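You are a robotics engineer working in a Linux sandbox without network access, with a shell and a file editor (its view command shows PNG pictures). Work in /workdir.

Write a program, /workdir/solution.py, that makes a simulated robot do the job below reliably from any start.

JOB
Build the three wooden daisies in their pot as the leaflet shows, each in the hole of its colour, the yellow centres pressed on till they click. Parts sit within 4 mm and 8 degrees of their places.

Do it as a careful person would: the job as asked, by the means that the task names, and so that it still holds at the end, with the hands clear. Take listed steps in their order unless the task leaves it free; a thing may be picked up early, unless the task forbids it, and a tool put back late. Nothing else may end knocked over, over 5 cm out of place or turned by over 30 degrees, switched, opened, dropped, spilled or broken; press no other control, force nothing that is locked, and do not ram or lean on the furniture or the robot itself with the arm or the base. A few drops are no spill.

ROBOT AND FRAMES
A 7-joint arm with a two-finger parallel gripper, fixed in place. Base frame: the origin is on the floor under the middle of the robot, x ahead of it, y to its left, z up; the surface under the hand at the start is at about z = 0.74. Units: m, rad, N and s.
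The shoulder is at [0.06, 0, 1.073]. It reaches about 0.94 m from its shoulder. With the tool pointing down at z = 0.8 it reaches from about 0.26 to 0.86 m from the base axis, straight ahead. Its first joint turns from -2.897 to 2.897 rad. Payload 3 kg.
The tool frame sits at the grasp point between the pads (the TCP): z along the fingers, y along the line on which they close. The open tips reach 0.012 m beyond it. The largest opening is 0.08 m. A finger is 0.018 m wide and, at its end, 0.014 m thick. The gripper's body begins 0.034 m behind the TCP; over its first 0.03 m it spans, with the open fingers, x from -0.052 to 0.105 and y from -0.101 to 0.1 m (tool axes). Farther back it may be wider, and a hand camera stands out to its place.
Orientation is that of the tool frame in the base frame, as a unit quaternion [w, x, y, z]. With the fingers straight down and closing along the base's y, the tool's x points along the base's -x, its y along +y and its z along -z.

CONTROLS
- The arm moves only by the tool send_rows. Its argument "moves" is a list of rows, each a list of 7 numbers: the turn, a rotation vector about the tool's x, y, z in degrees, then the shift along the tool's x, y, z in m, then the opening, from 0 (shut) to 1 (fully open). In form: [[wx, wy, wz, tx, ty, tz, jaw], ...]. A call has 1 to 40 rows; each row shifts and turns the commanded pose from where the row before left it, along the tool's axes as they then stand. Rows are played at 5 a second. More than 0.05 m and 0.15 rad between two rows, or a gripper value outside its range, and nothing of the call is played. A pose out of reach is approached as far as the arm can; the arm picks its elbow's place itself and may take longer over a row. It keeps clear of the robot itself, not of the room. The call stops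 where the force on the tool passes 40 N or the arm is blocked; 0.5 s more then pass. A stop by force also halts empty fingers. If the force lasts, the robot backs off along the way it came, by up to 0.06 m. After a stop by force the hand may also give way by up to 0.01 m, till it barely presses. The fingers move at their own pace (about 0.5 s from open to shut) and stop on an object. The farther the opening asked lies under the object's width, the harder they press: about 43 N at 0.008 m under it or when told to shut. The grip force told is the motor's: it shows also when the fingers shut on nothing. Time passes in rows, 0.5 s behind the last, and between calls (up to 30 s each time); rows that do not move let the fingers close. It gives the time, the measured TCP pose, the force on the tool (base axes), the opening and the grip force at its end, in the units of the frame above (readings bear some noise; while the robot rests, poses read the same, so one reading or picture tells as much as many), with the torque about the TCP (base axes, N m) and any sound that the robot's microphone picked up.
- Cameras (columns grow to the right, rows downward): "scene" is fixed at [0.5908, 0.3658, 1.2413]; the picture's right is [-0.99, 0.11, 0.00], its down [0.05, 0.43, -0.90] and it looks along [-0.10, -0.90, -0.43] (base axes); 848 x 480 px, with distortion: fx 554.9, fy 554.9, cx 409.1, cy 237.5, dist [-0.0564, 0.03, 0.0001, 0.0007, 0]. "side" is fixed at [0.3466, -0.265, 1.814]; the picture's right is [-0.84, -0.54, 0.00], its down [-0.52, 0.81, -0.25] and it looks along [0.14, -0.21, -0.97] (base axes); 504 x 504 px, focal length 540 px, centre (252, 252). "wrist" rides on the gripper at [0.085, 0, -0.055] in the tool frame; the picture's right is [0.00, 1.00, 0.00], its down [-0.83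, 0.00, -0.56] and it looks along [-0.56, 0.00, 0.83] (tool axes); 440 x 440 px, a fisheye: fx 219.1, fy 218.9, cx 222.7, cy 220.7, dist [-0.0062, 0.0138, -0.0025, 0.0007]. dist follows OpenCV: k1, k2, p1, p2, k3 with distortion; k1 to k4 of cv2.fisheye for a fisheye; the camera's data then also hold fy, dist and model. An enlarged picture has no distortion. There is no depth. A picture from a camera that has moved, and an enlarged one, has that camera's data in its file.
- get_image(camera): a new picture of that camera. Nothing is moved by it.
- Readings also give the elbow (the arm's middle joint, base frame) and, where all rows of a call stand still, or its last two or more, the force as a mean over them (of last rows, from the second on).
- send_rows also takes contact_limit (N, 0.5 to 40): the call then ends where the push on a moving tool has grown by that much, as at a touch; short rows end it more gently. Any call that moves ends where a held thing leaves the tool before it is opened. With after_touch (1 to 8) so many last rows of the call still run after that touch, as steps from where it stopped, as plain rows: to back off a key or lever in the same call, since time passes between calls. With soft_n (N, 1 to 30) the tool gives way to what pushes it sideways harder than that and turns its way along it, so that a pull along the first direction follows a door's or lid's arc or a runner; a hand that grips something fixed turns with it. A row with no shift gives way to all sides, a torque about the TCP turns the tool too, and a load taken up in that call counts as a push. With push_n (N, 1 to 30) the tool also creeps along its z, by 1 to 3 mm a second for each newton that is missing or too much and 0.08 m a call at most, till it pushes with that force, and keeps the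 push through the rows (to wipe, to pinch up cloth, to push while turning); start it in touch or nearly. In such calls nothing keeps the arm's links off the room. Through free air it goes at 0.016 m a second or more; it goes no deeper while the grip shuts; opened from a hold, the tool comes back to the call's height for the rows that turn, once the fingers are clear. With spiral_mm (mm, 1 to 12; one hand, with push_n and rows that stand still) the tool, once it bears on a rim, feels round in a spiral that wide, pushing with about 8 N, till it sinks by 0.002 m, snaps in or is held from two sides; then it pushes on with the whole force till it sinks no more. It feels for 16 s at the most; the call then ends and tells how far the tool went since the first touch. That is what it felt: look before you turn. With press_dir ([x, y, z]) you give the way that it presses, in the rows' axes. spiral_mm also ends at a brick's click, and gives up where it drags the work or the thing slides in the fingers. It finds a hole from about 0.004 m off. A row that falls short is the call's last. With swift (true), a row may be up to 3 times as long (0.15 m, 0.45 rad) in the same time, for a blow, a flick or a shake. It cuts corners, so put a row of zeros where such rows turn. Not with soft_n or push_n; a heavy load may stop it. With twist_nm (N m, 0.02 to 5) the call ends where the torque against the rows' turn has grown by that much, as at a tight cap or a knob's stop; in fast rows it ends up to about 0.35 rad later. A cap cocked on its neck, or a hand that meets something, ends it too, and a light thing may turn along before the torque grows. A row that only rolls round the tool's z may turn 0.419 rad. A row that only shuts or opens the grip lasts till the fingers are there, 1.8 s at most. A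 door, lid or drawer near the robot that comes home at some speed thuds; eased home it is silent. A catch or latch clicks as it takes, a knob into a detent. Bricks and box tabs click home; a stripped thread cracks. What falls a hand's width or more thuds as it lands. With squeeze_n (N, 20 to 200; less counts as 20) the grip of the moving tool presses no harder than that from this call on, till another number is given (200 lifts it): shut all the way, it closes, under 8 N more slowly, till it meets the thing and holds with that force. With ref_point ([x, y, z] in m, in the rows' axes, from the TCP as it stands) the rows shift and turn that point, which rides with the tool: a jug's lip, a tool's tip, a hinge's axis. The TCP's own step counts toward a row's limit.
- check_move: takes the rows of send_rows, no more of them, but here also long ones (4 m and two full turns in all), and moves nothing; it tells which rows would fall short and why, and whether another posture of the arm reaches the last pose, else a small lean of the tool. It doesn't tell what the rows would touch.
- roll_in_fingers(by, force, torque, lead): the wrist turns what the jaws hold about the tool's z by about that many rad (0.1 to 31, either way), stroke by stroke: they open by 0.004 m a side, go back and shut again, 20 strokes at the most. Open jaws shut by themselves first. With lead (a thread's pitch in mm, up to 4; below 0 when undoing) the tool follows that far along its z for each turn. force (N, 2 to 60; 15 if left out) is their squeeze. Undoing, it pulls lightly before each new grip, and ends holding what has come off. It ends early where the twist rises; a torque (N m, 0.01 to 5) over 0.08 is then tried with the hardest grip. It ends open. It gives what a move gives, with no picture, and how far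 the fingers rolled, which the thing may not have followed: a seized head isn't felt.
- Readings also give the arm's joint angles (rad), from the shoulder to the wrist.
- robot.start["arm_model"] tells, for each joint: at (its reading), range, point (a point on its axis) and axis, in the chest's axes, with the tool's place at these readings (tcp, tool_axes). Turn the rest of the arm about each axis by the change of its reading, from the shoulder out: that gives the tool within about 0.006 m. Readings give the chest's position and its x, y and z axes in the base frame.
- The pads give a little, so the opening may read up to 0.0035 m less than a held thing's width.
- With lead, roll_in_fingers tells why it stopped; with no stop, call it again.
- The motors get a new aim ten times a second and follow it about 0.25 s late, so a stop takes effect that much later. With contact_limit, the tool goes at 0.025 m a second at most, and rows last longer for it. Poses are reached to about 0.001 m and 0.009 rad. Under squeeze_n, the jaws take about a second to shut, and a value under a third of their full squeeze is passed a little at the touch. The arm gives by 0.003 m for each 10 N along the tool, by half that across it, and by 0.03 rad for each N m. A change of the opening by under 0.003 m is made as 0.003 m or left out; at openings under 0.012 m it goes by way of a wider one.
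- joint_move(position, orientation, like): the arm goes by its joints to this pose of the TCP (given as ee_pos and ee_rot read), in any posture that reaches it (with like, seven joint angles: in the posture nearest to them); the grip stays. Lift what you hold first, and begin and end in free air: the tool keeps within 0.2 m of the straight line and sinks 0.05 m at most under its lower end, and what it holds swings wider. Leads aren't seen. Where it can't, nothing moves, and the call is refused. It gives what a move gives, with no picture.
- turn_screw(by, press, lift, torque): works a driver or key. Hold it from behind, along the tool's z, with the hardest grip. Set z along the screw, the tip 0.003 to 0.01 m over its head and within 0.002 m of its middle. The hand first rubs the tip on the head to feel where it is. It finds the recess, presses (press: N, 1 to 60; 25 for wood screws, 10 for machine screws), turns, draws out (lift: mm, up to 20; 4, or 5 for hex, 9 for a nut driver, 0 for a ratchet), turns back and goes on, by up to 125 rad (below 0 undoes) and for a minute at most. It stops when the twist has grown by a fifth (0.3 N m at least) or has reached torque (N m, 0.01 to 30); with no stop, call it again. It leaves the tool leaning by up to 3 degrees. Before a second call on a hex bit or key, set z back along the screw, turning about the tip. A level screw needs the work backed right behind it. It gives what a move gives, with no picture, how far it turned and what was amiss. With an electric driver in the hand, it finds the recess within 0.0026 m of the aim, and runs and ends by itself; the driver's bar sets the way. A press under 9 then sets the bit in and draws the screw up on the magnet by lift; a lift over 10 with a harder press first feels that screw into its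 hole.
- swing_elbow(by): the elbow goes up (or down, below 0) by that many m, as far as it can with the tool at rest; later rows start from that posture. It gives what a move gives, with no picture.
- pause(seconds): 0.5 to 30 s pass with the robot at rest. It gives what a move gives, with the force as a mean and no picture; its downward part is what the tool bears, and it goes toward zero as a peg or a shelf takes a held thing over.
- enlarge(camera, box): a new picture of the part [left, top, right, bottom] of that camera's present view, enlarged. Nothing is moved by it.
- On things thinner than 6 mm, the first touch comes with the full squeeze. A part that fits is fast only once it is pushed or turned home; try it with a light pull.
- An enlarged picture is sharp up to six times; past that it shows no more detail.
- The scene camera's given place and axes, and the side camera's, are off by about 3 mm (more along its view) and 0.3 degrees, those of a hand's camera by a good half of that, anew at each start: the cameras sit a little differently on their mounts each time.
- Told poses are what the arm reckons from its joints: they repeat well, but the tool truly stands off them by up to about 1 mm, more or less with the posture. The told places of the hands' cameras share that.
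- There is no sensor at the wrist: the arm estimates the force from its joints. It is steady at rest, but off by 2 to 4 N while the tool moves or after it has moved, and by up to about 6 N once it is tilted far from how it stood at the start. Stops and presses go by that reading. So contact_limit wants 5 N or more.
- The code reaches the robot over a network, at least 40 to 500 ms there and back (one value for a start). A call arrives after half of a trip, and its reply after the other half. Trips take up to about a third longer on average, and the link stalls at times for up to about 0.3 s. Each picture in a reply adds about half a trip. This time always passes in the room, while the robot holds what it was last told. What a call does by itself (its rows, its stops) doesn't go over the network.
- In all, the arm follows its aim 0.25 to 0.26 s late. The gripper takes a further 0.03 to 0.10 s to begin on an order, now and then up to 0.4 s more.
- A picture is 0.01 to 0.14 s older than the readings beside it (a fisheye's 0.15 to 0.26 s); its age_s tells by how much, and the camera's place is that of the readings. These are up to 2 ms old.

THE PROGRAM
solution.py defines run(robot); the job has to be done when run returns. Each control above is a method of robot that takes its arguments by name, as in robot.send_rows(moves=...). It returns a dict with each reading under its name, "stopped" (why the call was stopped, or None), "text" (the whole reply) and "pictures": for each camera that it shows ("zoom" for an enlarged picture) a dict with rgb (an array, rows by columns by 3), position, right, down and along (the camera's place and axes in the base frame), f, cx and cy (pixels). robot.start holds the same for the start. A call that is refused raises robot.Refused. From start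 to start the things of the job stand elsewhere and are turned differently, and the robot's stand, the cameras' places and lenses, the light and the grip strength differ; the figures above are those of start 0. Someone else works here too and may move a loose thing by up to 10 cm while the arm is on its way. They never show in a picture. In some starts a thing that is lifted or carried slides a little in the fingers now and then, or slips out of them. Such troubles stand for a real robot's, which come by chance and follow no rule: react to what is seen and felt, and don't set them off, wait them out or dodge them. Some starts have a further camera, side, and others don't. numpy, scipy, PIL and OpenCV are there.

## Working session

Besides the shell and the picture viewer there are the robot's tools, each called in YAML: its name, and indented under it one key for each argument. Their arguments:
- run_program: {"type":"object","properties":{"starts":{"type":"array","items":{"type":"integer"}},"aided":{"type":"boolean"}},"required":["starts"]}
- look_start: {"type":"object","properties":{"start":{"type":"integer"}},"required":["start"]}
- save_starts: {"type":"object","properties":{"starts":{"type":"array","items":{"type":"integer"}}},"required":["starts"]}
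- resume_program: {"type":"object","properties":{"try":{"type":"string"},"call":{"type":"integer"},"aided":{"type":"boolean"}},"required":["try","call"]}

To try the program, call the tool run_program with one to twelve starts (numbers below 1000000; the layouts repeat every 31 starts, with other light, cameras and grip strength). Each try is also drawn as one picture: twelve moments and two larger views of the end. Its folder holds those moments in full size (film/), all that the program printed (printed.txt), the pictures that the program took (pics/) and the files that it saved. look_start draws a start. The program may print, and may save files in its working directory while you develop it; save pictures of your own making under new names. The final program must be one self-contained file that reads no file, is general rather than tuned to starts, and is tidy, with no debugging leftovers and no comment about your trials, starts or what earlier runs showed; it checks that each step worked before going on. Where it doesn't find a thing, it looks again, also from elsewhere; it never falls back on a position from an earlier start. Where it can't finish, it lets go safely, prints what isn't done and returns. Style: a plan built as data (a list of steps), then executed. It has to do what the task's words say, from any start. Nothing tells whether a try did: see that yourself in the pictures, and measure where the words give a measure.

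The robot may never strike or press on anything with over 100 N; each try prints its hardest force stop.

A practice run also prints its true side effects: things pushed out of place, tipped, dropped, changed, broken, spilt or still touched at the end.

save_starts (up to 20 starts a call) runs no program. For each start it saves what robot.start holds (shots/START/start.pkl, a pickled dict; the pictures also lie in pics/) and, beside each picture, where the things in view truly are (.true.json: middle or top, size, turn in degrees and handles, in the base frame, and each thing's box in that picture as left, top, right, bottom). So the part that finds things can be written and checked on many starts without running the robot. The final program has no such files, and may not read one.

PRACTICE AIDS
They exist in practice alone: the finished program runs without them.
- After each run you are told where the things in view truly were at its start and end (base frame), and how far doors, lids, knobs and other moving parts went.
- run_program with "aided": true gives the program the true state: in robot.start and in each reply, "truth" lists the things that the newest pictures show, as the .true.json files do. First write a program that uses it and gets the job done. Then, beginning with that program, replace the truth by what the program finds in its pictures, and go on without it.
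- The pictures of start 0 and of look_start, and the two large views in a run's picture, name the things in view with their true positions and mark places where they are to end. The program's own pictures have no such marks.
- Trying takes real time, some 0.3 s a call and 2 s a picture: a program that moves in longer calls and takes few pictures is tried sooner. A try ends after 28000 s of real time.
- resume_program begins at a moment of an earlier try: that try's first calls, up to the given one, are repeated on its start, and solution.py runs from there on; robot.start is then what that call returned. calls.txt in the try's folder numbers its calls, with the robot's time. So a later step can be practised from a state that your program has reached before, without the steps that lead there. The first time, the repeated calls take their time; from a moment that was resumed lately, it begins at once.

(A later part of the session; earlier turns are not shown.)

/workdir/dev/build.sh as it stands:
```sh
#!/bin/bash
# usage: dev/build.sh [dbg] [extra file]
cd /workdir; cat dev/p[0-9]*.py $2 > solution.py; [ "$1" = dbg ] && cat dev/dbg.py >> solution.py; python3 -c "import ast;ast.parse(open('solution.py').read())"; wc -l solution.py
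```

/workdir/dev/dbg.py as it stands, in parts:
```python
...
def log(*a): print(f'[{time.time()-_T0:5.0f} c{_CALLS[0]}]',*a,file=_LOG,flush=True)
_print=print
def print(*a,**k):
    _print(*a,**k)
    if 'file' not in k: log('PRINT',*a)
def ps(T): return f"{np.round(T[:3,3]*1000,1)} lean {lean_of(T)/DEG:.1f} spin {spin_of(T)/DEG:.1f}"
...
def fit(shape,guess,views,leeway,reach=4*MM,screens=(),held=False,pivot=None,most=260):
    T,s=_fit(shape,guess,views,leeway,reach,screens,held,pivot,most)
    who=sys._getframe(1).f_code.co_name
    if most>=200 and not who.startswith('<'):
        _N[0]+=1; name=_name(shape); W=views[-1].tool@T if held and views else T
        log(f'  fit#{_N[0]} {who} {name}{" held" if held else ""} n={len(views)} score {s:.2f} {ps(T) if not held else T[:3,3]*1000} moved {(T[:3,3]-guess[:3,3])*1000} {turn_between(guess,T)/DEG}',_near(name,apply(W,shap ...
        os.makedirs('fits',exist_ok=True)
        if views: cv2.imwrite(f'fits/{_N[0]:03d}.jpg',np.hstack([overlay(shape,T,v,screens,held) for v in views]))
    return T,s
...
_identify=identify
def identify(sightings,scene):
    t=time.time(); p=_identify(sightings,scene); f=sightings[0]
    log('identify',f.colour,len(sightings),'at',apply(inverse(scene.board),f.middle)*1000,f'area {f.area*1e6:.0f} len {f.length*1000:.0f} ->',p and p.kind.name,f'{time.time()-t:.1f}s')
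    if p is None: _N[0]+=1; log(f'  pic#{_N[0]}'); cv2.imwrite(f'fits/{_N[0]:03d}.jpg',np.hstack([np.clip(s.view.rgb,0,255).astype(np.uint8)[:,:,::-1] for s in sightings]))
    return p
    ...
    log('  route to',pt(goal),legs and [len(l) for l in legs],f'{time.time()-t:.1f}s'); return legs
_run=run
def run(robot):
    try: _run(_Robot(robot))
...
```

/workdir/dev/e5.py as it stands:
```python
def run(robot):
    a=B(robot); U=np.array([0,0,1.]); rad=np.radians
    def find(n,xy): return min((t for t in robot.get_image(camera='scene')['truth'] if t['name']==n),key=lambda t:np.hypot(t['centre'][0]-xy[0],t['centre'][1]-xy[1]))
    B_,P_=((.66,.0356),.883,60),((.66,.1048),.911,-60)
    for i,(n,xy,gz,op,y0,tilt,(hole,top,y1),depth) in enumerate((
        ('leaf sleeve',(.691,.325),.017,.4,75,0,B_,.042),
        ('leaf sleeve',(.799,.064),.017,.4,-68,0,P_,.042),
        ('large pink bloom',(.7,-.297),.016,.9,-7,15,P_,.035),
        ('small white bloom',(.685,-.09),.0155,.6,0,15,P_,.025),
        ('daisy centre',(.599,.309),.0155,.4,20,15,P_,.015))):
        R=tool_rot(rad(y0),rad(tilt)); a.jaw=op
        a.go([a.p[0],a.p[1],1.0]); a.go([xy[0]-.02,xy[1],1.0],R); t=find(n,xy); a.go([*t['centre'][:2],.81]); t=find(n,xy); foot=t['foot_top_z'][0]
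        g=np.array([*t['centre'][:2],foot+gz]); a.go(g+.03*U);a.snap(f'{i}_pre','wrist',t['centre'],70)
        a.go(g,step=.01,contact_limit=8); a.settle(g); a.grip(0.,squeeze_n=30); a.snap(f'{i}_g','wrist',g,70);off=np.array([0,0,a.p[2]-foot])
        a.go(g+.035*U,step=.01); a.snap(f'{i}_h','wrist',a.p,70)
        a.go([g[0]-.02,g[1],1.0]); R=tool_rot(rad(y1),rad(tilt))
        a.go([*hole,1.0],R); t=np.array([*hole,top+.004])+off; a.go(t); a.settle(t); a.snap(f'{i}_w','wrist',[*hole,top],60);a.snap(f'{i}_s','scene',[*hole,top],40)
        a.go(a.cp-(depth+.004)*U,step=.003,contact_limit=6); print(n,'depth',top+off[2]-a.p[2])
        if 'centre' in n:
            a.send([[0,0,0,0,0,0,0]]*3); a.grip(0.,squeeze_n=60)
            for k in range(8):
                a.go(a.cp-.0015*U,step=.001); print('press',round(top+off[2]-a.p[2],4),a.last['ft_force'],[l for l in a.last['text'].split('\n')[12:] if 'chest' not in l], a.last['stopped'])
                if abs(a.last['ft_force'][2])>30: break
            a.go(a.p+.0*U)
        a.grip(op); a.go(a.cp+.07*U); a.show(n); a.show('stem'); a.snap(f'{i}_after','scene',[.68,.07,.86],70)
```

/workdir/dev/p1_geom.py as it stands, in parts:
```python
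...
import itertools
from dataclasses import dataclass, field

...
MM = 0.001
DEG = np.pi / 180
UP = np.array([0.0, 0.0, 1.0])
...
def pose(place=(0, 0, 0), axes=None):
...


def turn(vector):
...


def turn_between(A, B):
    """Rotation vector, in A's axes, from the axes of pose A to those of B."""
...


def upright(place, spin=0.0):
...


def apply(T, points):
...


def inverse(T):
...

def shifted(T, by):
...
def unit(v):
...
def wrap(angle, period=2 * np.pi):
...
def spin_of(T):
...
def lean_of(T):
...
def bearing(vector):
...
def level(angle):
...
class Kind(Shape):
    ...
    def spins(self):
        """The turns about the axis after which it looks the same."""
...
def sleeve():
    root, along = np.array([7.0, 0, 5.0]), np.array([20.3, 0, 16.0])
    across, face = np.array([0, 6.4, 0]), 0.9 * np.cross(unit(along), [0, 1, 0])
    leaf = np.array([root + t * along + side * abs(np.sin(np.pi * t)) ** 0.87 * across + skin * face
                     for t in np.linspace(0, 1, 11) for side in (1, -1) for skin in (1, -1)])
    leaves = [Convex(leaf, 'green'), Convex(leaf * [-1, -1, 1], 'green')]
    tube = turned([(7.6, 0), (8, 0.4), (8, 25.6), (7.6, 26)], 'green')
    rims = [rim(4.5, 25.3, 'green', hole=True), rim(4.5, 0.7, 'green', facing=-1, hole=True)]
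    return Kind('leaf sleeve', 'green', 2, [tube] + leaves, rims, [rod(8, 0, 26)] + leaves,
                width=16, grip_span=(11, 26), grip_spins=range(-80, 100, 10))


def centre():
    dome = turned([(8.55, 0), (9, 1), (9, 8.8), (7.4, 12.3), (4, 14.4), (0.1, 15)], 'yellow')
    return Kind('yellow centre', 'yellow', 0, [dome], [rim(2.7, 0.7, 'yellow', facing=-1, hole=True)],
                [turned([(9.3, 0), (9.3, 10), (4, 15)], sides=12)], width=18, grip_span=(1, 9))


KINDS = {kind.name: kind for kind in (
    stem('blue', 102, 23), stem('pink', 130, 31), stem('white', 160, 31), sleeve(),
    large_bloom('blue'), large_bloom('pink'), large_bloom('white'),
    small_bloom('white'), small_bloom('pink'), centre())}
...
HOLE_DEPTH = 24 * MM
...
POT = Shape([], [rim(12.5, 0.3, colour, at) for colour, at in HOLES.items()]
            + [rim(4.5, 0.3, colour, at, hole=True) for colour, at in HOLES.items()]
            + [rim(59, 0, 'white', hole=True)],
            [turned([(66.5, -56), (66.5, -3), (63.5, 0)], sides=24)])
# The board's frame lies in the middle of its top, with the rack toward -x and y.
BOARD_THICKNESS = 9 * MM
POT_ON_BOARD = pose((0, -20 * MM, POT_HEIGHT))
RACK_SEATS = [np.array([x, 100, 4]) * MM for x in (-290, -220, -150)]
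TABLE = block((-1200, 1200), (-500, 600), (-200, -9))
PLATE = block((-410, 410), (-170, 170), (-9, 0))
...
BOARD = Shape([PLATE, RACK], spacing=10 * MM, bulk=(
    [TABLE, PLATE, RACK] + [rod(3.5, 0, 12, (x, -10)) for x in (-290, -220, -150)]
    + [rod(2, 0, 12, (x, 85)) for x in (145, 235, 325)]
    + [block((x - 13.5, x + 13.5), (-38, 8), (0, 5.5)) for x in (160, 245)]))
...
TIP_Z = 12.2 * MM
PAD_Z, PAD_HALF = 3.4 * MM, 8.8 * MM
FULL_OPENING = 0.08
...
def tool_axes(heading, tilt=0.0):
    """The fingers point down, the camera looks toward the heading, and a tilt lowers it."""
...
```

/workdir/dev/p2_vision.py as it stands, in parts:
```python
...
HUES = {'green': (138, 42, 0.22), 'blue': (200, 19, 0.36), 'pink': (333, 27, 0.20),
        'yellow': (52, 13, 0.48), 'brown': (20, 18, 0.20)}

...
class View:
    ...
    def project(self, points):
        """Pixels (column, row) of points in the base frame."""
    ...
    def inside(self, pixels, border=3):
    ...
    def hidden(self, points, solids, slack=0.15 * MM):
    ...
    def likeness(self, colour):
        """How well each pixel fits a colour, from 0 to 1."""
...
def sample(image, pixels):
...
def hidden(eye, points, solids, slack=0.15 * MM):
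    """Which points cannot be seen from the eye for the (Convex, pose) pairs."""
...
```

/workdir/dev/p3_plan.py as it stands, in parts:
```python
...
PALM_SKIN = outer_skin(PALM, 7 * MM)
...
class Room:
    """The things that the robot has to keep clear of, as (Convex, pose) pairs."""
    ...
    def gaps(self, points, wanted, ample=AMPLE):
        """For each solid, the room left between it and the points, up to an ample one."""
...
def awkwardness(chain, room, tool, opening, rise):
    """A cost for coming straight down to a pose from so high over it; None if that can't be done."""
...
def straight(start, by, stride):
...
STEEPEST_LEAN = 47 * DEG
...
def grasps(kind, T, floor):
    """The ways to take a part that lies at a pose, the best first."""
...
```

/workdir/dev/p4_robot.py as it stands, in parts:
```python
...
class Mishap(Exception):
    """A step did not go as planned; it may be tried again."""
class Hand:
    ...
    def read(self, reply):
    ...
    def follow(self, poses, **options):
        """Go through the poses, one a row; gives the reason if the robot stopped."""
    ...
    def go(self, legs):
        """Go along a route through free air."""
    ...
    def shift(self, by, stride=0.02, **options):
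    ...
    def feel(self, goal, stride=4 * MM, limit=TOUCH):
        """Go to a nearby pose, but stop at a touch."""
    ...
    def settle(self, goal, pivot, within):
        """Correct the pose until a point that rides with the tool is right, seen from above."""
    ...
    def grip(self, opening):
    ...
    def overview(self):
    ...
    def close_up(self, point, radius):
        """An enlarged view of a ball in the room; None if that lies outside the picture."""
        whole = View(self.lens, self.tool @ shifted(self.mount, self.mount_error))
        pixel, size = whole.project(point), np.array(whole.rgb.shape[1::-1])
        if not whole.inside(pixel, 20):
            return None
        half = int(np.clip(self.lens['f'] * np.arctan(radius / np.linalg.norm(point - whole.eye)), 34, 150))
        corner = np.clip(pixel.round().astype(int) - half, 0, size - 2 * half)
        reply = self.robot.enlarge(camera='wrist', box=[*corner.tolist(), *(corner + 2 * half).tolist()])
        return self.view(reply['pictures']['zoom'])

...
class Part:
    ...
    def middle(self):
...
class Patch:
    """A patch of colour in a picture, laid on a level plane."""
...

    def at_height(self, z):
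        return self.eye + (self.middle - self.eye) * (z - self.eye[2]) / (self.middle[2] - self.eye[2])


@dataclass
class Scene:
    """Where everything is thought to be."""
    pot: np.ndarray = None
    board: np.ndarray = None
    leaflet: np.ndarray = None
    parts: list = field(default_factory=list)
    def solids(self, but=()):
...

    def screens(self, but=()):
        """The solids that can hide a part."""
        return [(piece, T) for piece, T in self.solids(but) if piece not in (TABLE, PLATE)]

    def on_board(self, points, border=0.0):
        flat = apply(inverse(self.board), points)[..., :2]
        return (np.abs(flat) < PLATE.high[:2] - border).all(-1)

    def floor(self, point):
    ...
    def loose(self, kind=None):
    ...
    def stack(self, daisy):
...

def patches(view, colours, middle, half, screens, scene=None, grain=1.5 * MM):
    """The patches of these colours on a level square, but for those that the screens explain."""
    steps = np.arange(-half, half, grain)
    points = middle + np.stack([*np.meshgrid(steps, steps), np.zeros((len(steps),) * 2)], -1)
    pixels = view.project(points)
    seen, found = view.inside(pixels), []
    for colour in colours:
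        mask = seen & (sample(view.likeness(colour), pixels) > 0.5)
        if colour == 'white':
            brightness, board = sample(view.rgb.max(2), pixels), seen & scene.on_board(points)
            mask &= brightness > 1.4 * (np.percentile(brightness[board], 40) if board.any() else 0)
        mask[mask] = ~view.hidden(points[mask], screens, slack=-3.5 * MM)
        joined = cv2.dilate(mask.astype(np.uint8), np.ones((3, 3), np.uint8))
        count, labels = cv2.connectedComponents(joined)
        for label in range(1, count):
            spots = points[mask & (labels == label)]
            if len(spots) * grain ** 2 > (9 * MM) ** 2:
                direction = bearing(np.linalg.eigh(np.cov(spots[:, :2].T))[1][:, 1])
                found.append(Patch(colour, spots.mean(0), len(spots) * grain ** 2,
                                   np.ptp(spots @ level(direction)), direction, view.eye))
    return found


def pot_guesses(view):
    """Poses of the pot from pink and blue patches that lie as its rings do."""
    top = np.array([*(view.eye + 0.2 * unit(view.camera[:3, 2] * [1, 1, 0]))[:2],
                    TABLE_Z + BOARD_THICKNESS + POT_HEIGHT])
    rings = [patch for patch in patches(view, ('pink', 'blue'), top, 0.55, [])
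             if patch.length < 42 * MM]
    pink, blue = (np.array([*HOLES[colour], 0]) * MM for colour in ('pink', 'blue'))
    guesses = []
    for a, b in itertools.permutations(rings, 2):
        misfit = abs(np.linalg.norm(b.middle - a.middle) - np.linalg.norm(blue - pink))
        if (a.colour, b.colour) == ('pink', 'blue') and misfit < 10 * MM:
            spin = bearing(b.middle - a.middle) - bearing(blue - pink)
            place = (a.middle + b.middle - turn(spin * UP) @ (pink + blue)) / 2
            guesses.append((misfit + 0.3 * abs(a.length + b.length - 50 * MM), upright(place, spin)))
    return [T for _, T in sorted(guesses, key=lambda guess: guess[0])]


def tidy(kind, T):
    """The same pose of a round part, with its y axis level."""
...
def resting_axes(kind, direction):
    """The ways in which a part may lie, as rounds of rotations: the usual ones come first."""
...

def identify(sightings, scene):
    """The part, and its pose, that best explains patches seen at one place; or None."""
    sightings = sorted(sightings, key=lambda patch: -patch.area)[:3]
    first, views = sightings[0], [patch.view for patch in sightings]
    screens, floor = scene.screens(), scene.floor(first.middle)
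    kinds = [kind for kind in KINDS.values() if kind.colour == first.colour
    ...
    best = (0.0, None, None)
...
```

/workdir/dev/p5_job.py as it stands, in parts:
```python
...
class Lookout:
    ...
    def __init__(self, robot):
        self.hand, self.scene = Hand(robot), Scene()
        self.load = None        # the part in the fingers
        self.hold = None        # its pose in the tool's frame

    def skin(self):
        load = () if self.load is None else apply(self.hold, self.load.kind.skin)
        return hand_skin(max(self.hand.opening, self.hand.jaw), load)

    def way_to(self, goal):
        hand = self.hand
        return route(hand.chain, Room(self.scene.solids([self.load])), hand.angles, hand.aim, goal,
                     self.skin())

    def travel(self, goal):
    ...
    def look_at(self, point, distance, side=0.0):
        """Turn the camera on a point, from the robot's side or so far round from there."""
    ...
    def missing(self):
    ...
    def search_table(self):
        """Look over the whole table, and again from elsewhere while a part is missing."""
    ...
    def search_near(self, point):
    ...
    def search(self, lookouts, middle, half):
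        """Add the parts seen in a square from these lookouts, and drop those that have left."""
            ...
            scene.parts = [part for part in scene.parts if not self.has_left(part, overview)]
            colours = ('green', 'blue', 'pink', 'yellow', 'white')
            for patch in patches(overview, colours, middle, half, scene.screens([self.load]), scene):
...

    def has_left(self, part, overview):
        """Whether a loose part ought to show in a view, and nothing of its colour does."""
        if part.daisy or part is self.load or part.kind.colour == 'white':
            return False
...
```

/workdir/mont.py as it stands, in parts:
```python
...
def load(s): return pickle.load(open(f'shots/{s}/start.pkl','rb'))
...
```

View /tmp/a.png

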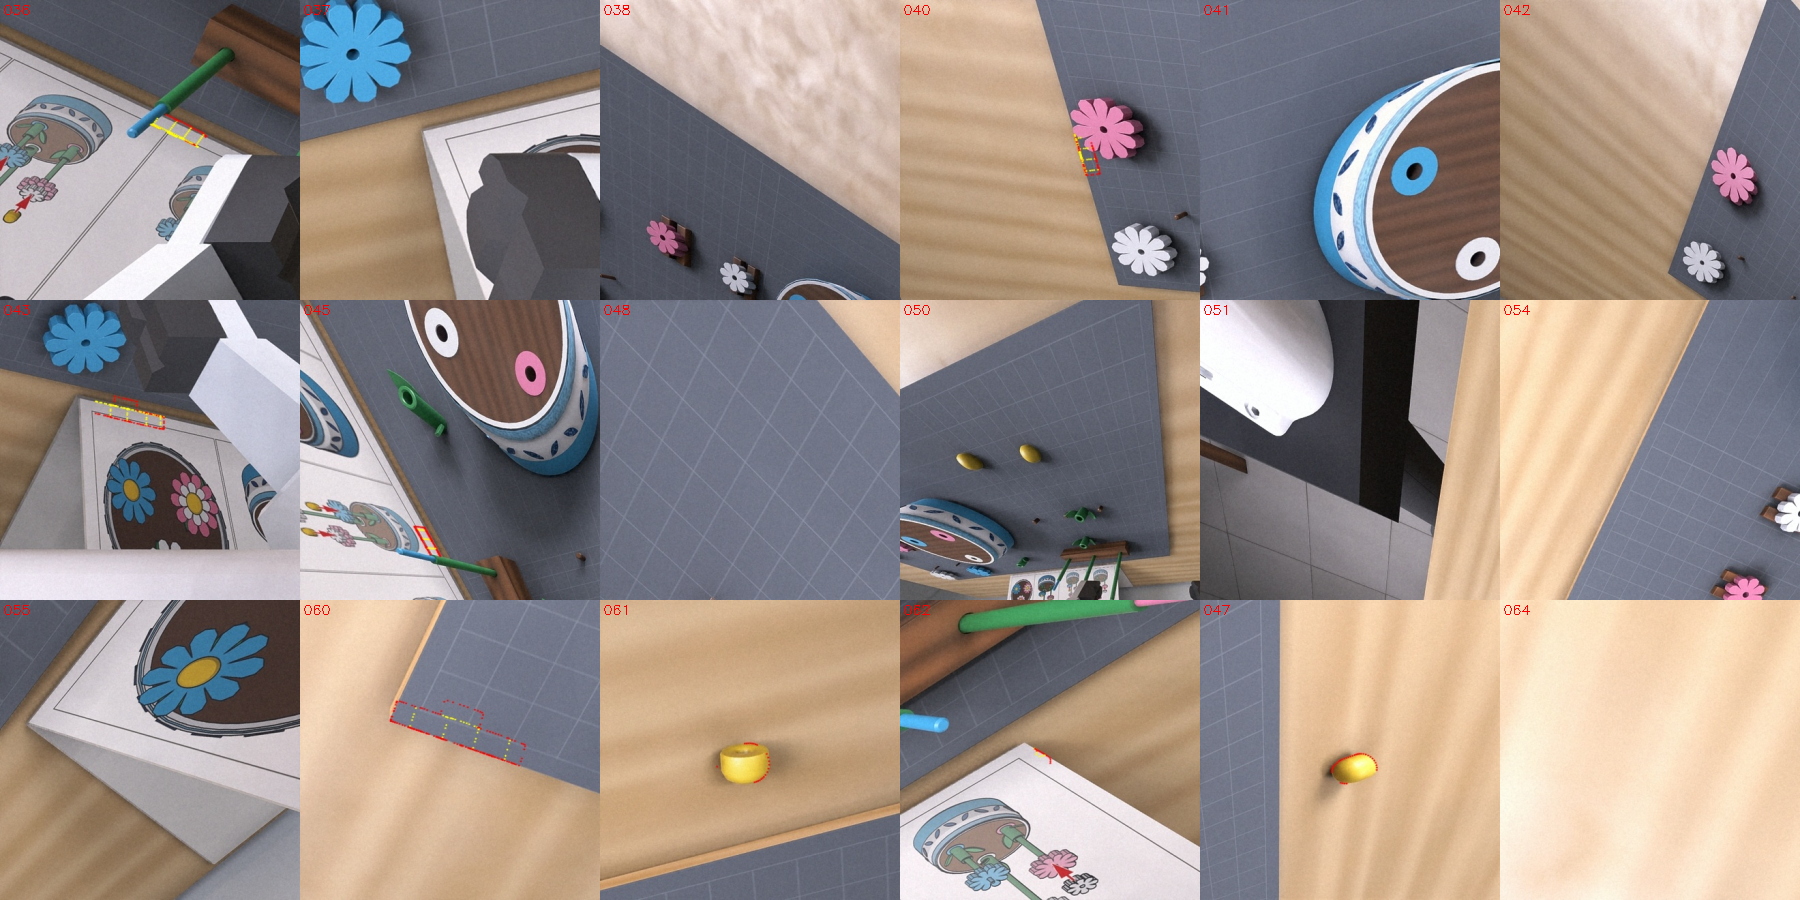

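View /tmp/b.png

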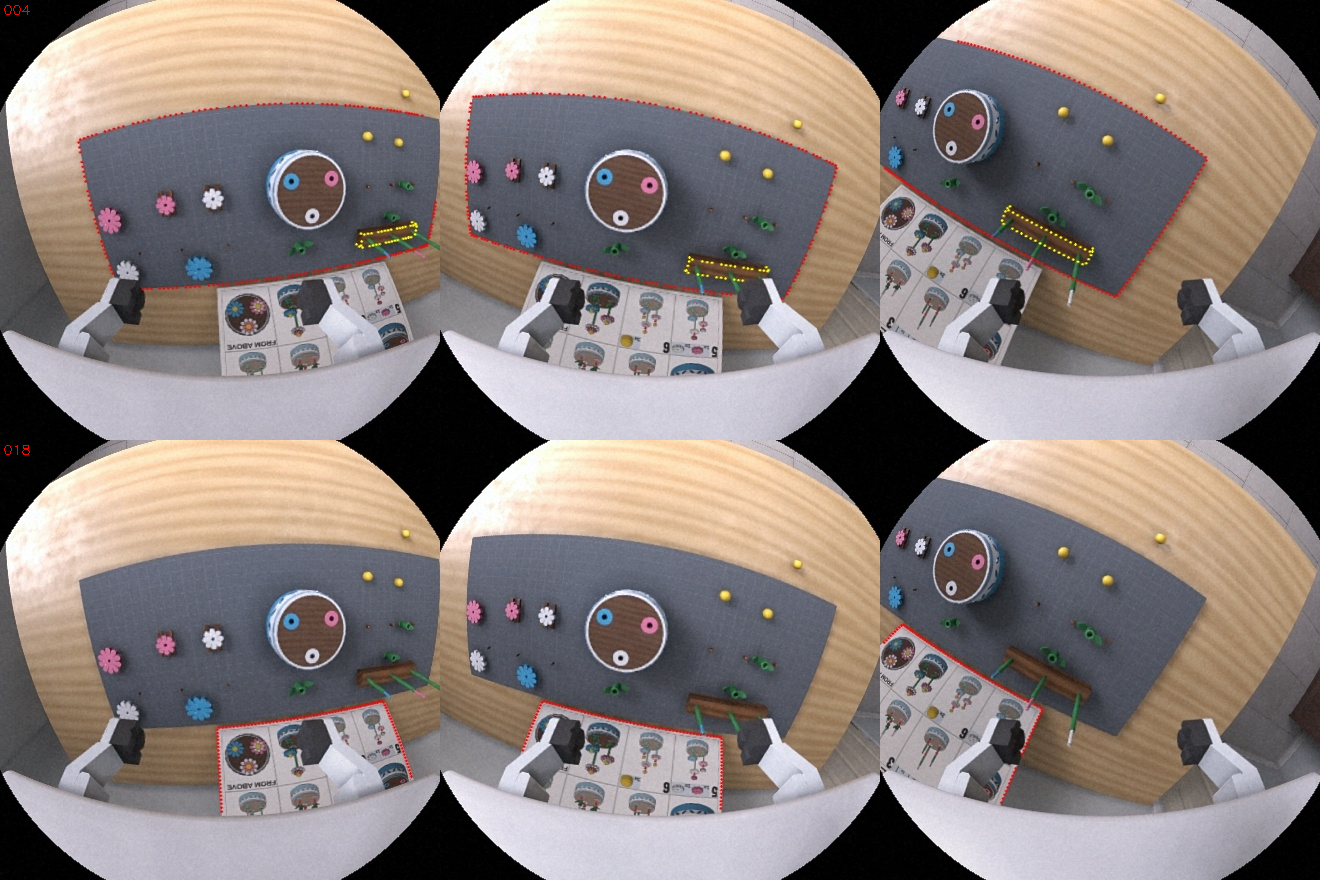

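```bash
cd /workdir; python3 - <<'E'
s=open('dev/p4_robot.py').read()
s=s.replace('''        if not whole.inside(pixel, 20):
            return None
        half = int(np.clip(self.lens['f'] * np.arctan(radius / np.linalg.norm(point - whole.eye)), 34, 150))
''','''        off = np.linalg.norm(pixel - size / 2) / self.lens['f']
        if off > 50 * DEG:
            return None
        spread = min(np.arctan(radius / np.linalg.norm(point - whole.eye)), (72 * DEG - off) / 1.4)
        half = int(max(self.lens['f'] * spread, 34))
''')
a=s.index('def patches('); b=s.index('def pot_guesses(')
s=s[:a]+'''def patches(view, colours, middle, half, scene=None, known=(), grain=1.5 * MM):
    """The patches of these colours on a level square, but for those that known solids explain."""
    steps = np.arange(-half, half, grain)
    points = middle + np.stack([*np.meshgrid(steps, steps), np.zeros((len(steps),) * 2)], -1)
    pixels = view.project(points)
    seen, found = view.inside(pixels), []
    for colour in colours:
        mask = seen & (sample(view.likeness(colour), pixels) > 0.5)
        if colour == 'white':
            brightness, board = sample(view.rgb.max(2), pixels), seen & scene.on_board(points)
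            mask &= brightness > 1.4 * (np.percentile(brightness[board], 40) if board.any() else 0)
        mask[mask] = ~view.hidden(view.eye + 1.3 * (points[mask] - view.eye), known, slack=-4 * MM)
        joined = cv2.dilate(mask.astype(np.uint8), np.ones((3, 3), np.uint8))
        count, labels = cv2.connectedComponents(joined)
        for label in range(1, count):
            spots = points[mask & (labels == label)]
            if len(spots) * grain ** 2 > (9 * MM) ** 2:
                direction = bearing(np.linalg.eigh(np.cov(spots[:, :2].T))[1][:, 1])
                found.append(Patch(colour, spots.mean(0), len(spots) * grain ** 2,
                                   np.ptp(spots @ level(direction)), direction, view.eye))
    return found


'''+s[b:]
s=s.replace("top, 0.55, [])","top, 0.55)")
s=s.replace('''    def at_height(self, z):
        return self.eye + (self.middle - self.eye) * (z - self.eye[2]) / (self.middle[2] - self.eye[2])
''','''    def at_height(self, z):
        return self.eye + (self.middle - self.eye) * (z - self.eye[2]) / (self.middle[2] - self.eye[2])

    def kinds(self):
        """The parts that could make such a patch."""
        if self.colour in ('blue', 'pink', 'white') and self.area < max(0.3 * self.length ** 2, 3e-4):
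            return []
        return [kind for kind in KINDS.values() if kind.colour == self.colour
                and 0.8 * kind.radius < self.length < 2.6 * kind.radius + 0.015]
''')
s=s.replace('''    def screens(self, but=()):
        """The solids that can hide a part."""
        return [(piece, T) for piece, T in self.solids(but) if piece not in (TABLE, PLATE)]
''','''    def screens(self, but=()):
        """The solids that can hide a part."""
        return [(piece, T) for piece, T in self.solids(but) if piece not in (TABLE, PLATE)]

    def coloured(self, but=()):
        """The solids that show in the colours of the parts."""
        return [(piece, T) for piece, T in self.solids(but) if piece not in BOARD.bulk]
''')
a=s.index('def identify(')
s=s[:a]+'''def visible_share(kind, T, view, screens):
    points = apply(T, kind.skin)
    return np.mean(view.inside(view.project(points)) & ~view.hidden(points, screens, 1.5 * MM))


def refit(kind, T, views, scene, screens, doubt=3.0):
    """A loose part's pose, which is set on its support if it stands upright."""
    T, score = fit(kind, T, views, (doubt, doubt, 2, 4, 4, 6), doubt * MM, screens)
    for support in scene.floor(T[:3, 3]) + np.array([0, RAIL_HEIGHT]):
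        if lean_of(T) < (5 if kind.order else 10) * DEG and abs(T[2, 3] - support) < 3 * MM:
            stands = upright((*T[:2, 3], support), spin_of(T))
            return fit(kind, stands, views, (2, 2, 0.4, 0, 0, 4), 2.5 * MM, screens)
    return T, score


def identify(sightings, scene, screens):
    """The part that best explains the patches seen at one place, or None."""
    sightings = sorted(sightings, key=lambda patch: -patch.area)
    first, views = sightings[0], [patch.view for patch in sightings]
    floor, best = scene.floor(first.middle), (0.0, None, None)
    for round_ in range(2):
        for kind in first.kinds():
            for axes in (resting_axes(kind, first.direction) + [[]])[round_]:
                mass = kind.neck / 2 * UP if kind.is_stem else kind.middle
                height = floor + (axes @ mass)[2] - (kind.corners @ axes[2]).min()
                place = first.at_height(height + 0.2 * (height - floor))
                guess = pose((*place[:2], height) - axes @ mass, axes)
                T, score = fit(kind, guess, views[:2], (6, 6, 4, 9, 9, 12), 6 * MM, screens, most=110)
                shown = max(visible_share(kind, T, view, screens) for view in views[:2])
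                if T[:3, 2] @ axes[:, 2] > np.cos((20 if kind.order else 40) * DEG):
                    best = max(best, (score * min(1, shown / 0.6), kind, T), key=lambda entry: entry[0])
        if best[0] > 0.55:
            break
    score, kind, T = best
    if score > 0.28:
        T, score = refit(kind, T, views, scene, screens)
    return Part(kind, tidy(kind, T)) if score > 0.36 else None
'''
open('dev/p4_robot.py','w').write(s)
s=open('dev/p1_geom.py').read()
s=s.replace("BOARD_THICKNESS = 9 * MM\n","BOARD_THICKNESS, RAIL_HEIGHT = 9 * MM, 6 * MM\n")
open('dev/p1_geom.py','w').write(s)
s=open('dev/p5_job.py').read()
a=s.index('            colours = (\'green\''); b=s.index('    def has_left(')
s=s[:a]+'''            colours = {KINDS[name].colour for name in self.missing()} | set(HUES) - {'brown'}
            for patch in patches(overview, sorted(colours), middle, half, scene, scene.coloured()):
                x, y, _ = apply(inverse(scene.board), patch.middle)
                group = next((group for group in groups if group[0].colour == patch.colour and
                              np.linalg.norm(group[0].middle - patch.middle) < 0.022), [])
                if (patch.kinds() and len(group) < 3 and abs(x) < 0.58 and -0.45 < y < 0.33
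                        and unit(patch.middle - overview.eye)[2] < -0.55):
                    patch.view = hand.close_up(patch.middle, max(0.04, patch.length - 0.02))
                if patch.view is not None:
                    groups += [] if group else [group]
                    group.append(patch)
        for group in sorted(groups, key=lambda group: -sum(patch.area for patch in group)):
            if not hidden(group[0].eye, group[0].middle[None], scene.coloured(), 0.0)[0]:
                part = identify(group, scene, scene.screens())
                if part is not None:
                    scene.parts = [other for other in scene.parts if other.daisy or
                                   np.linalg.norm(other.middle() - part.middle()) > 0.012] + [part]

'''+s[b:]
s=s.replace("if part.daisy or part is self.load or part.kind.colour == 'white':","if part.daisy or part.kind.colour == 'white':")
s=s.replace("self.scene.solids([self.load])","self.scene.solids()")
s=s.replace("self.load = None        # the part in the fingers","self.load = None        # the kind of part in the fingers")
s=s.replace("self.load.kind.skin","self.load.skin")
open('dev/p5_job.py','w').write(s)
s=open('dev/p2_vision.py').read()
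s=s.replace("""(52, 13, 0.48), 'brown': (20, 18, 0.20)}""","""(52, 13, 0.48)}""")
open('dev/p2_vision.py','w').write(s)
s=open('dev/p5_job.py').read()
s=s.replace(" | set(HUES) - {'brown'}"," | set(HUES)")
open('dev/p5_job.py','w').write(s)
s=open('dev/dbg.py').read()
s=s.replace("def identify(sightings,scene):\n    t=time.time(); p=_identify(sightings,scene)","def identify(sightings,scene,screens):\n    t=time.time(); p=_identify(sightings,scene,screens)")
s=s.replace("if most>=200 and not who.startswith('<'):","if most>=200 and who not in ('find_leaflet','<listcomp>','<dictcomp>'):")
open('dev/dbg.py','w').write(s)
E
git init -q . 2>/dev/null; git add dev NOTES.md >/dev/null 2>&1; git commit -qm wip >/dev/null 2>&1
mv dev/p5_job.py dev/p5_look.py
cat > dev/p6_job.py <<'E'


# ---------------------------------------------------------------- building

TRIES = 6
DETOUR_COST = 3.0
RELEASE_PLAY = 4 * MM
CENTRE_FREE_DEPTH = 7 * MM


@dataclass(eq=False)
class Choice:
    """A part and a grasp; with a spot, the part is first set down there to be taken anew."""
    cost: float
    part: Part
    grasp: Grasp
    spot: np.ndarray = None


def hover_height(kind, T, tool):
    """How far over a grasp the fingertips are clear of the part."""
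    return max(apply(T, kind.corners)[:, 2].max() - tool[2, 3] + 26 * MM, 30 * MM)


def travel_on_stem(kind, hold, scene, daisy):
    """Heights of a part's foot over its seat: where it meets its mate, where it enters
    the close fit, and where the fingers let go of it."""
    if kind.is_stem:
        return HOLE_DEPTH, HOLE_DEPTH, 0.0
    stem = scene.stack(daisy)[0]
    seat = apply(inverse(stem.pose), scene.seat(kind, daisy)[:3, 3])[2]
    top = stem.kind.height - seat
    if kind.name == 'leaf sleeve':
        return top, stem.kind.neck - seat, top - inverse(hold)[2, 3] - 28 * MM
    return top, top, top - CENTRE_FREE_DEPTH if kind.name == 'yellow centre' else 0.0


class Builder(Lookout):
    """Picks parts up and builds them in."""

    # choosing

    def best_placing(self, kind, hold, daisy, scene):
        """The cost of building in a part that is held so, and its turn on its seat; or None."""
        room, seat = Room(scene.solids()), scene.seat(kind, daisy)
        meet, _, release = travel_on_stem(kind, hold, scene, daisy)
        found = []
        for spin in kind.spins():
            tool = seat @ upright(release * UP, spin) @ inverse(hold)
            cost = awkwardness(self.hand.chain, room, tool, kind.width + 2 * RELEASE_PLAY,
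                               max(meet - release + 20 * MM, 45 * MM))
            found += [] if cost is None else [(cost, spin)]
        return min(found, default=None)

    def best_setting_down(self, kind, hold, near, scene):
        """The cost of setting a held part on a free spot of the board, and its pose there; or None."""
        room = Room([(piece, T) for piece, T in scene.screens()])
        spots = [apply(scene.board, (x, y, 0)) for x in np.arange(-0.34, 0.35, 0.04)
                 for y in (-0.125, -0.09)]
        free = [room.gaps((spot + 10 * MM * UP)[None], 0.0, 0.1).min() for spot in spots]
        order = np.argsort([0.05 * np.linalg.norm(spot - near) - gap for spot, gap in zip(spots, free)])
        room, found = Room(scene.solids()), []
        tips = (0,) if kind.is_stem else (0, -10, 10) if kind.order == 2 else (0, -13, 13, -26, 26)
        for spot in (spots[i] for i in order[:6] if free[i] > kind.radius + 25 * MM):
            for tip, heading in itertools.product(tips, np.arange(0, 360, 30) * DEG):
                axes = turn(heading * UP) @ turn(hold[1, :3] * tip * DEG)
                T = pose(spot + (0.3 * MM - (kind.corners @ axes[2]).min()) * UP, axes)
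                tool = T @ inverse(hold)
                if tool[2, 2] < -np.cos(STEEPEST_LEAN):
                    cost = awkwardness(self.hand.chain, room, tool, kind.width + 2 * RELEASE_PLAY, 0.04)
                    found += [] if cost is None else [(cost + (tip / 25) ** 2, T)]
            if found and not kind.is_stem:
                return min(found, key=lambda entry: entry[0])
        return None

    def reachable_grasps(self, part, scene):
        """The grasps that the robot can come down to, each with what that costs."""
        others, everything = Room(scene.solids([part])), Room([(p, part.pose) for p in part.kind.bulk])
        for grasp in grasps(part.kind, part.pose, scene.floor(part.middle())):
            tool = part.pose @ inverse(grasp.hold)
            if everything.gaps(apply(tool, PALM_SKIN), 2 * MM).min() > 0:
                cost = awkwardness(self.hand.chain, others, tool, grasp.opening,
                                   hover_height(part.kind, part.pose, tool))
                if cost is not None:
                    yield grasp, grasp.cost + cost

    def choices(self, part, daisy):
        """The ways to get a part to a daisy, or without a daisy to a free spot; the best first."""
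        kind, scene, found, ends = part.kind, self.scene, [], {}
        rest = replace(scene, parts=[other for other in scene.parts if other is not part])
        reachable = sorted(self.reachable_grasps(part, scene), key=lambda entry: entry[1])
        for detour in (False, True) if daisy else (True,):
            for grasp, cost in reachable:
                cost += DETOUR_COST if detour else (grasp.tilt / (35 * DEG)) ** 2
                if len(found) > 3 and cost > sorted(choice.cost for choice in found)[3] - 0.5:
                    continue
                skew = wrap(bearing(grasp.hold[1, :2]), np.pi) if kind.order == 2 else 0
                key = detour, *np.round([grasp.tilt, skew, 200 * grasp.hold[2, 3]], 1)
                if key not in ends:
                    ends[key] = (self.best_setting_down(kind, grasp.hold, part.middle(), rest) if detour
                                 else self.best_placing(kind, grasp.hold, daisy, rest))
                if ends[key] is not None:
                    end_cost, end = ends[key]
                    found.append(Choice(cost + end_cost, part, grasp, detour or None))
        return sorted(found, key=lambda choice: choice.cost)

    # picking up and setting down

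    def come_over(self, choices):
        """Bring the open fingers over the first choice that has a clear way, and give that."""
        hand = self.hand
        for choice in choices[:8]:
            tool = choice.part.pose @ inverse(choice.grasp.hold)
            hand.grip(choice.grasp.opening)
            legs = self.way_to(shifted(tool, hover_height(choice.part.kind, choice.part.pose, tool) * UP))
            if legs:
                hand.go(legs)
                return choice
        raise Mishap('no grasp can be reached')

    def look_again(self, part):
        """Measure a loose part from close by; it may have been moved since it was seen."""
        scene, kind = self.scene, part.kind
        view = self.hand.close_up(part.middle(), kind.radius + 8 * MM)
        screens = scene.screens([part])
        if kind.is_stem and lean_of(part.pose) < 10 * DEG:
            T, score = fit(kind, part.pose, [view], (1, 1, 0.5, 0.6, 0.6, 0), 3 * MM, screens, pivot=np.zeros(3))
        else:
            T, score = refit(kind, part.pose, [view], scene, screens)
        if score < 0.3 or np.linalg.norm(apply(T, kind.middle) - part.middle()) > 6 * MM:
            scene.parts.remove(part)
            self.last_seen = part.middle()
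            raise Mishap(f'the {kind.name} is not where it was')
        part.pose = T

    def pick(self, choice):
        hand, scene, part, kind = self.hand, self.scene, choice.part, choice.part.kind
        self.look_again(part)
        known = list(scene.parts)
        self.search([None], part.middle(), 0.1)
        if scene.parts != known:
            raise Mishap(f'things have moved near the {kind.name}')
        tool = part.pose @ inverse(choice.grasp.hold)
        stopped = hand.feel(shifted(tool, 4 * MM * UP), stride=5 * MM)
        if not stopped:
            hand.settle(shifted(tool, 4 * MM * UP), PAD_Z * UP, 0.5 * MM)
            stopped = hand.feel(tool)
        scene.parts.remove(part)
        self.last_seen = part.middle()
        if stopped and hand.tool[2, 3] > tool[2, 3] + 2.5 * MM:
            raise Mishap(f'the fingers touched something over the {kind.name}')
        hand.grip(0.0)
        self.load, self.hold = kind, inverse(hand.tool) @ part.pose
        self.hold = shifted(self.hold, -apply(self.hold, kind.grip_span.mean() * UP) * [0, 1, 0])
        if not self.holding():
            raise Mishap(f'the fingers did not close on the {kind.name}')
        stopped = hand.shift(32 * MM * UP, stride=6 * MM)
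        if stopped:
            raise Mishap(f'lifting the {kind.name}: {stopped}')
        self.measure_hold()

    def holding(self):
        return -4.5 * MM < self.hand.opening - self.load.width < 3 * MM and self.hand.opening > 3 * MM

    def measure_hold(self):
        """Find the held part in the fingers; it may have slid."""
        hand, kind = self.hand, self.load
        if not self.holding():
            raise Mishap(f'the {kind.name} has left the fingers')
        view = hand.close_up(apply(hand.tool @ self.hold, kind.middle), 0.9 * kind.radius + 10 * MM)
        leeway = (1.2, 1.2, 1.2, 1, 3, 3) if kind.order else (1, 1, 1.5, 1, 2, 1)
        hold, score = fit(kind, self.hold, [view], leeway, 3 * MM, held=True, pivot=kind.grip_span.mean() * UP)
        if score < 0.3:
            raise Mishap(f'the {kind.name} does not show in the fingers')
        self.hold = hold

    def let_go(self):
        """Open the fingers and draw them up; gives the pose in which the part was left."""
        hand, kind = self.hand, self.load
        T, self.load = hand.tool @ self.hold, None
        self.last_seen = apply(T, kind.middle)
        hand.grip(min(kind.width + 2 * RELEASE_PLAY, FULL_OPENING))
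        hand.shift(hover_height(kind, T, hand.tool) * UP, stride=8 * MM)
        return T

    def set_down(self):
        """Put the held part on a free spot of the board."""
        hand, scene, kind = self.hand, self.scene, self.load
        best = self.best_setting_down(kind, self.hold, hand.tool[:3, 3], scene)
        if best is None:
            raise Mishap(f'there is no free spot for the {kind.name}')
        tool = best[1] @ inverse(self.hold)
        self.travel(shifted(tool, 20 * MM * UP))
        hand.feel(tool)
        T = self.let_go()
        part = Part(kind, upright((*T[:2, 3], scene.board[2, 3]), spin_of(T)))
        scene.parts.append(part)
        self.look_again(part)

    def fetch(self, kind, daisy):
        """Take a part of a kind in a grasp that will also do at its daisy."""
        for _ in range(3):
            if not self.scene.loose(kind) and self.last_seen is not None:
                self.search_near(self.last_seen)
            if not self.scene.loose(kind):
                self.search_table()
            choices = [choice for part in self.scene.loose(kind) for choice in self.choices(part, daisy)]
            choice = self.come_over(sorted(choices, key=lambda choice: choice.cost))
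            self.pick(choice)
            if not choice.spot:
                return
            self.set_down()
        raise Mishap(f'no grasp of the {kind.name} will do')

    # building in

    def mate_view(self, kind, daisy):
        """A view of the hole or the stem that the held part goes to."""
        hand, scene = self.hand, self.scene
        meet = travel_on_stem(kind, self.hold, scene, daisy)[0]
        view = hand.close_up(apply(scene.seat(kind, daisy), (meet - 12 * MM * (not kind.is_stem)) * UP), 0.03)
        if view is not None:
            view.hand += [(piece, view.tool @ self.hold) for piece in kind.bulk]
        return view

    def measure_mate(self, kind, daisy, views):
        scene = self.scene
        if kind.is_stem:
            pot, score = fit(POT, scene.pot, views, (2, 2, 1, 0, 0, 0.3), 3 * MM, scene.screens())
            if score < 0.3:
                raise Mishap('the hole does not show')
            scene.pot = pot
        else:
            stem = scene.stack(daisy)[0]
            stem.pose, score = fit(stem.kind, stem.pose, views, (1.2, 1.2, 0.7, 0.4, 0.4, 0), 3 * MM,
                                   scene.screens([stem]), pivot=stem.kind.height * UP)

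    def thread(self, daisy):
        """Put the held stem into its hole, or the held part on its stem."""
        hand, scene, kind = self.hand, self.scene, self.load
        best = self.best_placing(kind, self.hold, daisy, scene)
        if best is None:
            self.set_down()
            raise Mishap(f'the {kind.name} has to be taken another way')

        def tool_at(height):
            return scene.seat(kind, daisy) @ upright(height * UP, best[1]) @ inverse(self.hold)

        meet, enter, release = travel_on_stem(kind, self.hold, scene, daisy)
        over, views = tool_at(meet + 16 * MM), []
        room = Room(scene.solids())
        asides = [shifted(over, 15 * MM * UP + side * over[:3, 1]) for side in (0.05, -0.05, 0.03, -0.03)]
        costs = [awkwardness(hand.chain, room, T, hand.opening, 0.0) for T in asides]
        for _, k in sorted((cost + k // 2, k) for k, cost in enumerate(costs) if cost is not None):
            legs = self.way_to(asides[k])
            if legs:
                hand.go(legs)
                views.append(self.mate_view(kind, daisy))
                break
        self.travel(over)
        self.measure_mate(kind, daisy, [view for view in views + [self.mate_view(kind, daisy)] if view])
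        self.measure_hold()

        foot = self.hold[:3, 3]
        stopped = None
        for height in sorted({meet, enter}, reverse=True):
            stopped = stopped or hand.feel(tool_at(height + 3 * MM))
            if not stopped:
                hand.settle(tool_at(height + 3 * MM), foot, (0.25 if height == enter else 0.6) * MM)
        stopped = stopped or hand.feel(tool_at(release - 1 * MM), stride=3 * MM)
        reached = apply(inverse(scene.seat(kind, daisy)), apply(hand.tool, foot))
        print(f'  reached {reached / MM} of {release / MM:.1f}')
        if not self.holding():
            raise Mishap(f'the {kind.name} has left the fingers')
        if reached[2] > enter - 4 * MM:
            raise Mishap(f'the {kind.name} did not go in')
        self.let_go()

    def confirm(self, kind, daisy):
        """Look whether a part sits on its seat, and if so count it as built in."""
        scene = self.scene
        seat = scene.seat(kind, daisy)
        view = self.hand.close_up(apply(seat, kind.middle), kind.radius + 8 * MM)
        if kind.is_stem:
            T, score = fit(kind, seat, [view], (0.5, 0.5, 1, 0.7, 0.7, 0), 3 * MM, scene.screens(), pivot=HOLE_DEPTH * UP)
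        else:
            T, score = fit(kind, seat, [view], (1, 1, 2, 1, 1, 6), 4 * MM, scene.screens())
        if score < 0.25:
            raise Mishap(f'the {kind.name} does not show on its seat')
        scene.parts.append(Part(kind, T, daisy))

    def mount(self, name, daisy):
        kind = KINDS[name]
        if self.load is None:
            self.fetch(kind, daisy)
        self.thread(daisy)
        self.confirm(kind, daisy)

    def press(self, name, daisy):
        """Press a centre home with the shut fingertips."""
        hand, scene = self.hand, self.scene
        centre = scene.stack(daisy)[-1]
        room = Room(scene.solids([centre]))
        top = apply(centre.pose, centre.kind.height * UP)
        poses = [pose(top - TIP_Z * axes[:, 2], axes) for tilt in (0, -8, 8)
                 for axes in (tool_axes(heading, tilt * DEG) for heading in np.arange(0, 360, 15) * DEG)]
        costs = [awkwardness(hand.chain, room, shifted(T, -4 * MM * UP), 0.0, 0.03) for T in poses]
        ranked = sorted((cost + 40 * (1 + T[2, 2]) + 0.2 * np.linalg.norm(turn_between(hand.tool, T)), k)
                        for k, (T, cost) in enumerate(zip(poses, costs)) if cost is not None)
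        if not ranked:
            raise Mishap('the centre cannot be pressed')
        tool = poses[ranked[0][1]]
        hand.grip(0.0)
        self.travel(shifted(tool, 15 * MM * UP))
        hand.feel(shifted(tool, 3 * MM * UP))
        hand.settle(shifted(tool, 3 * MM * UP), TIP_Z * UP, 0.4 * MM)
        clicks, rest = hand.clicks, hand.force[2]
        for _ in range(10):
            stopped = hand.shift(-3 * MM * UP, stride=1.01 * MM)
            print(f'  press {hand.tool[:3, 3] / MM} {hand.force} {hand.clicks - clicks}')
            if stopped or hand.clicks > clicks or hand.force[2] - rest > 33:
                break
        hand.follow(straight(hand.aim, tool[:3, 3] + 25 * MM * UP - hand.aim[:3, 3], 6 * MM))
        if hand.clicks == clicks:
            raise Mishap('the centre did not click')

    def make_room(self):
        """Move the parts that could not be taken once the daisies stand."""
        scene = self.scene
        later = replace(scene, parts=[part for part in scene.parts if not part.kind.is_stem])
        for step in PLAN:
            if step.action == 'mount' and step.part.startswith(('large', 'leaf')) or 'stem' in str(step.part):
                kind = KINDS[step.part]
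                later.parts.append(Part(kind, later.seat(kind, step.daisy), step.daisy))
        for part in later.loose():
            if next(self.reachable_grasps(part, later), None) is None:
                choices = self.choices(part, None)
                if choices:
                    self.pick(self.come_over(choices))
                    self.set_down()

    def withdraw(self):
        if not self.look_at(self.scene.pot[:3, 3], 0.38):
            raise Mishap('there is no clear way up')

    def recover(self):
        """Back off after a mishap, and forget a load that is gone."""
        hand = self.hand
        if self.load is not None and not self.holding():
            self.last_seen, self.load = hand.tool[:3, 3], None
            hand.grip(min(hand.opening + 12 * MM, FULL_OPENING))
        hand.shift(30 * MM * UP, stride=8 * MM)


# ---------------------------------------------------------------- the job

@dataclass(frozen=True)
class Step:
    action: str
    part: str = None
    daisy: str = None

    def __str__(self):
        words = self.action.replace('_', ' ')
        return f'{words} the {self.part} of the {self.daisy} daisy' if self.part else words


DAISIES = ('blue', 'pink', 'white')
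PLAN = [
    Step('survey'),
    Step('make_room'),
    *(Step('mount', f'{daisy} stem', daisy) for daisy in DAISIES),
    *(Step('mount', 'leaf sleeve', daisy) for daisy in DAISIES),
    *(Step('mount', f'large {daisy} bloom', daisy) for daisy in DAISIES),
    Step('mount', 'small white bloom', 'pink'),
    Step('mount', 'small pink bloom', 'white'),
    *(Step(action, 'yellow centre', daisy) for daisy in DAISIES for action in ('mount', 'press')),
    Step('withdraw'),
]


def carry_out(builder, step):
    arguments = (step.part, step.daisy) if step.part else ()
    for _ in range(TRIES):
        try:
            getattr(builder, step.action)(*arguments)
            return True
        except Mishap as mishap:
            print(f'{step}: {mishap}')
            builder.recover()
    return False


def run(robot):
    builder = Builder(robot)
    for done, step in enumerate(PLAN):
        if not carry_out(builder, step):
            print('Not done:', '; '.join(map(str, PLAN[done:])))
            return
    print('The three daisies are built.')
E
sed -i 's/^from dataclasses import dataclass, field/from dataclasses import dataclass, field, replace/' dev/p1_geom.py
python3 - <<'E'
s=open('/workdir/dev/p5_look.py').read()
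s=s.replace("        self.hold = None        # its pose in the tool's frame\n","        self.hold = None        # its pose in the tool's frame\n        self.last_seen = None   # where a part was last, before it went missing\n")
open('/workdir/dev/p5_look.py','w').write(s)
s=open('/workdir/dev/dbg.py').read()
s=s.replace("_run=run\n",'''_choices=Builder.choices
def _ch(self,part,daisy):
    t=time.time(); c=_choices(self,part,daisy)
    log(' choices',part.kind.name,apply(inverse(self.scene.board),part.middle())*1000,len(c),[(round(x.cost,1),round(x.grasp.tilt/DEG),bool(x.spot)) for x in c[:4]],f'{time.time()-t:.1f}s'); return c
Builder.choices=_ch
_carry=carry_out
def carry_out(builder,step):
    log('=== STEP',step); r=_carry(builder,step); sc=builder.scene
    if step.action=='survey' and r: pickle.dump(dict(pot=sc.pot,board=sc.board,leaflet=sc.leaflet,parts=[(p.kind.name,p.pose) for p in sc.parts]),open('scene.pkl','wb'))
    return r
_run=run
''')
s=s.replace("    _print(*a,**k)\n","    if 'file' in k or not str(a[0]).startswith('  '): _print(*a,**k)\n")
open('/workdir/dev/dbg.py','w').write(s)
E
dev/build.sh dbg
```

```text
1755 solution.py
```

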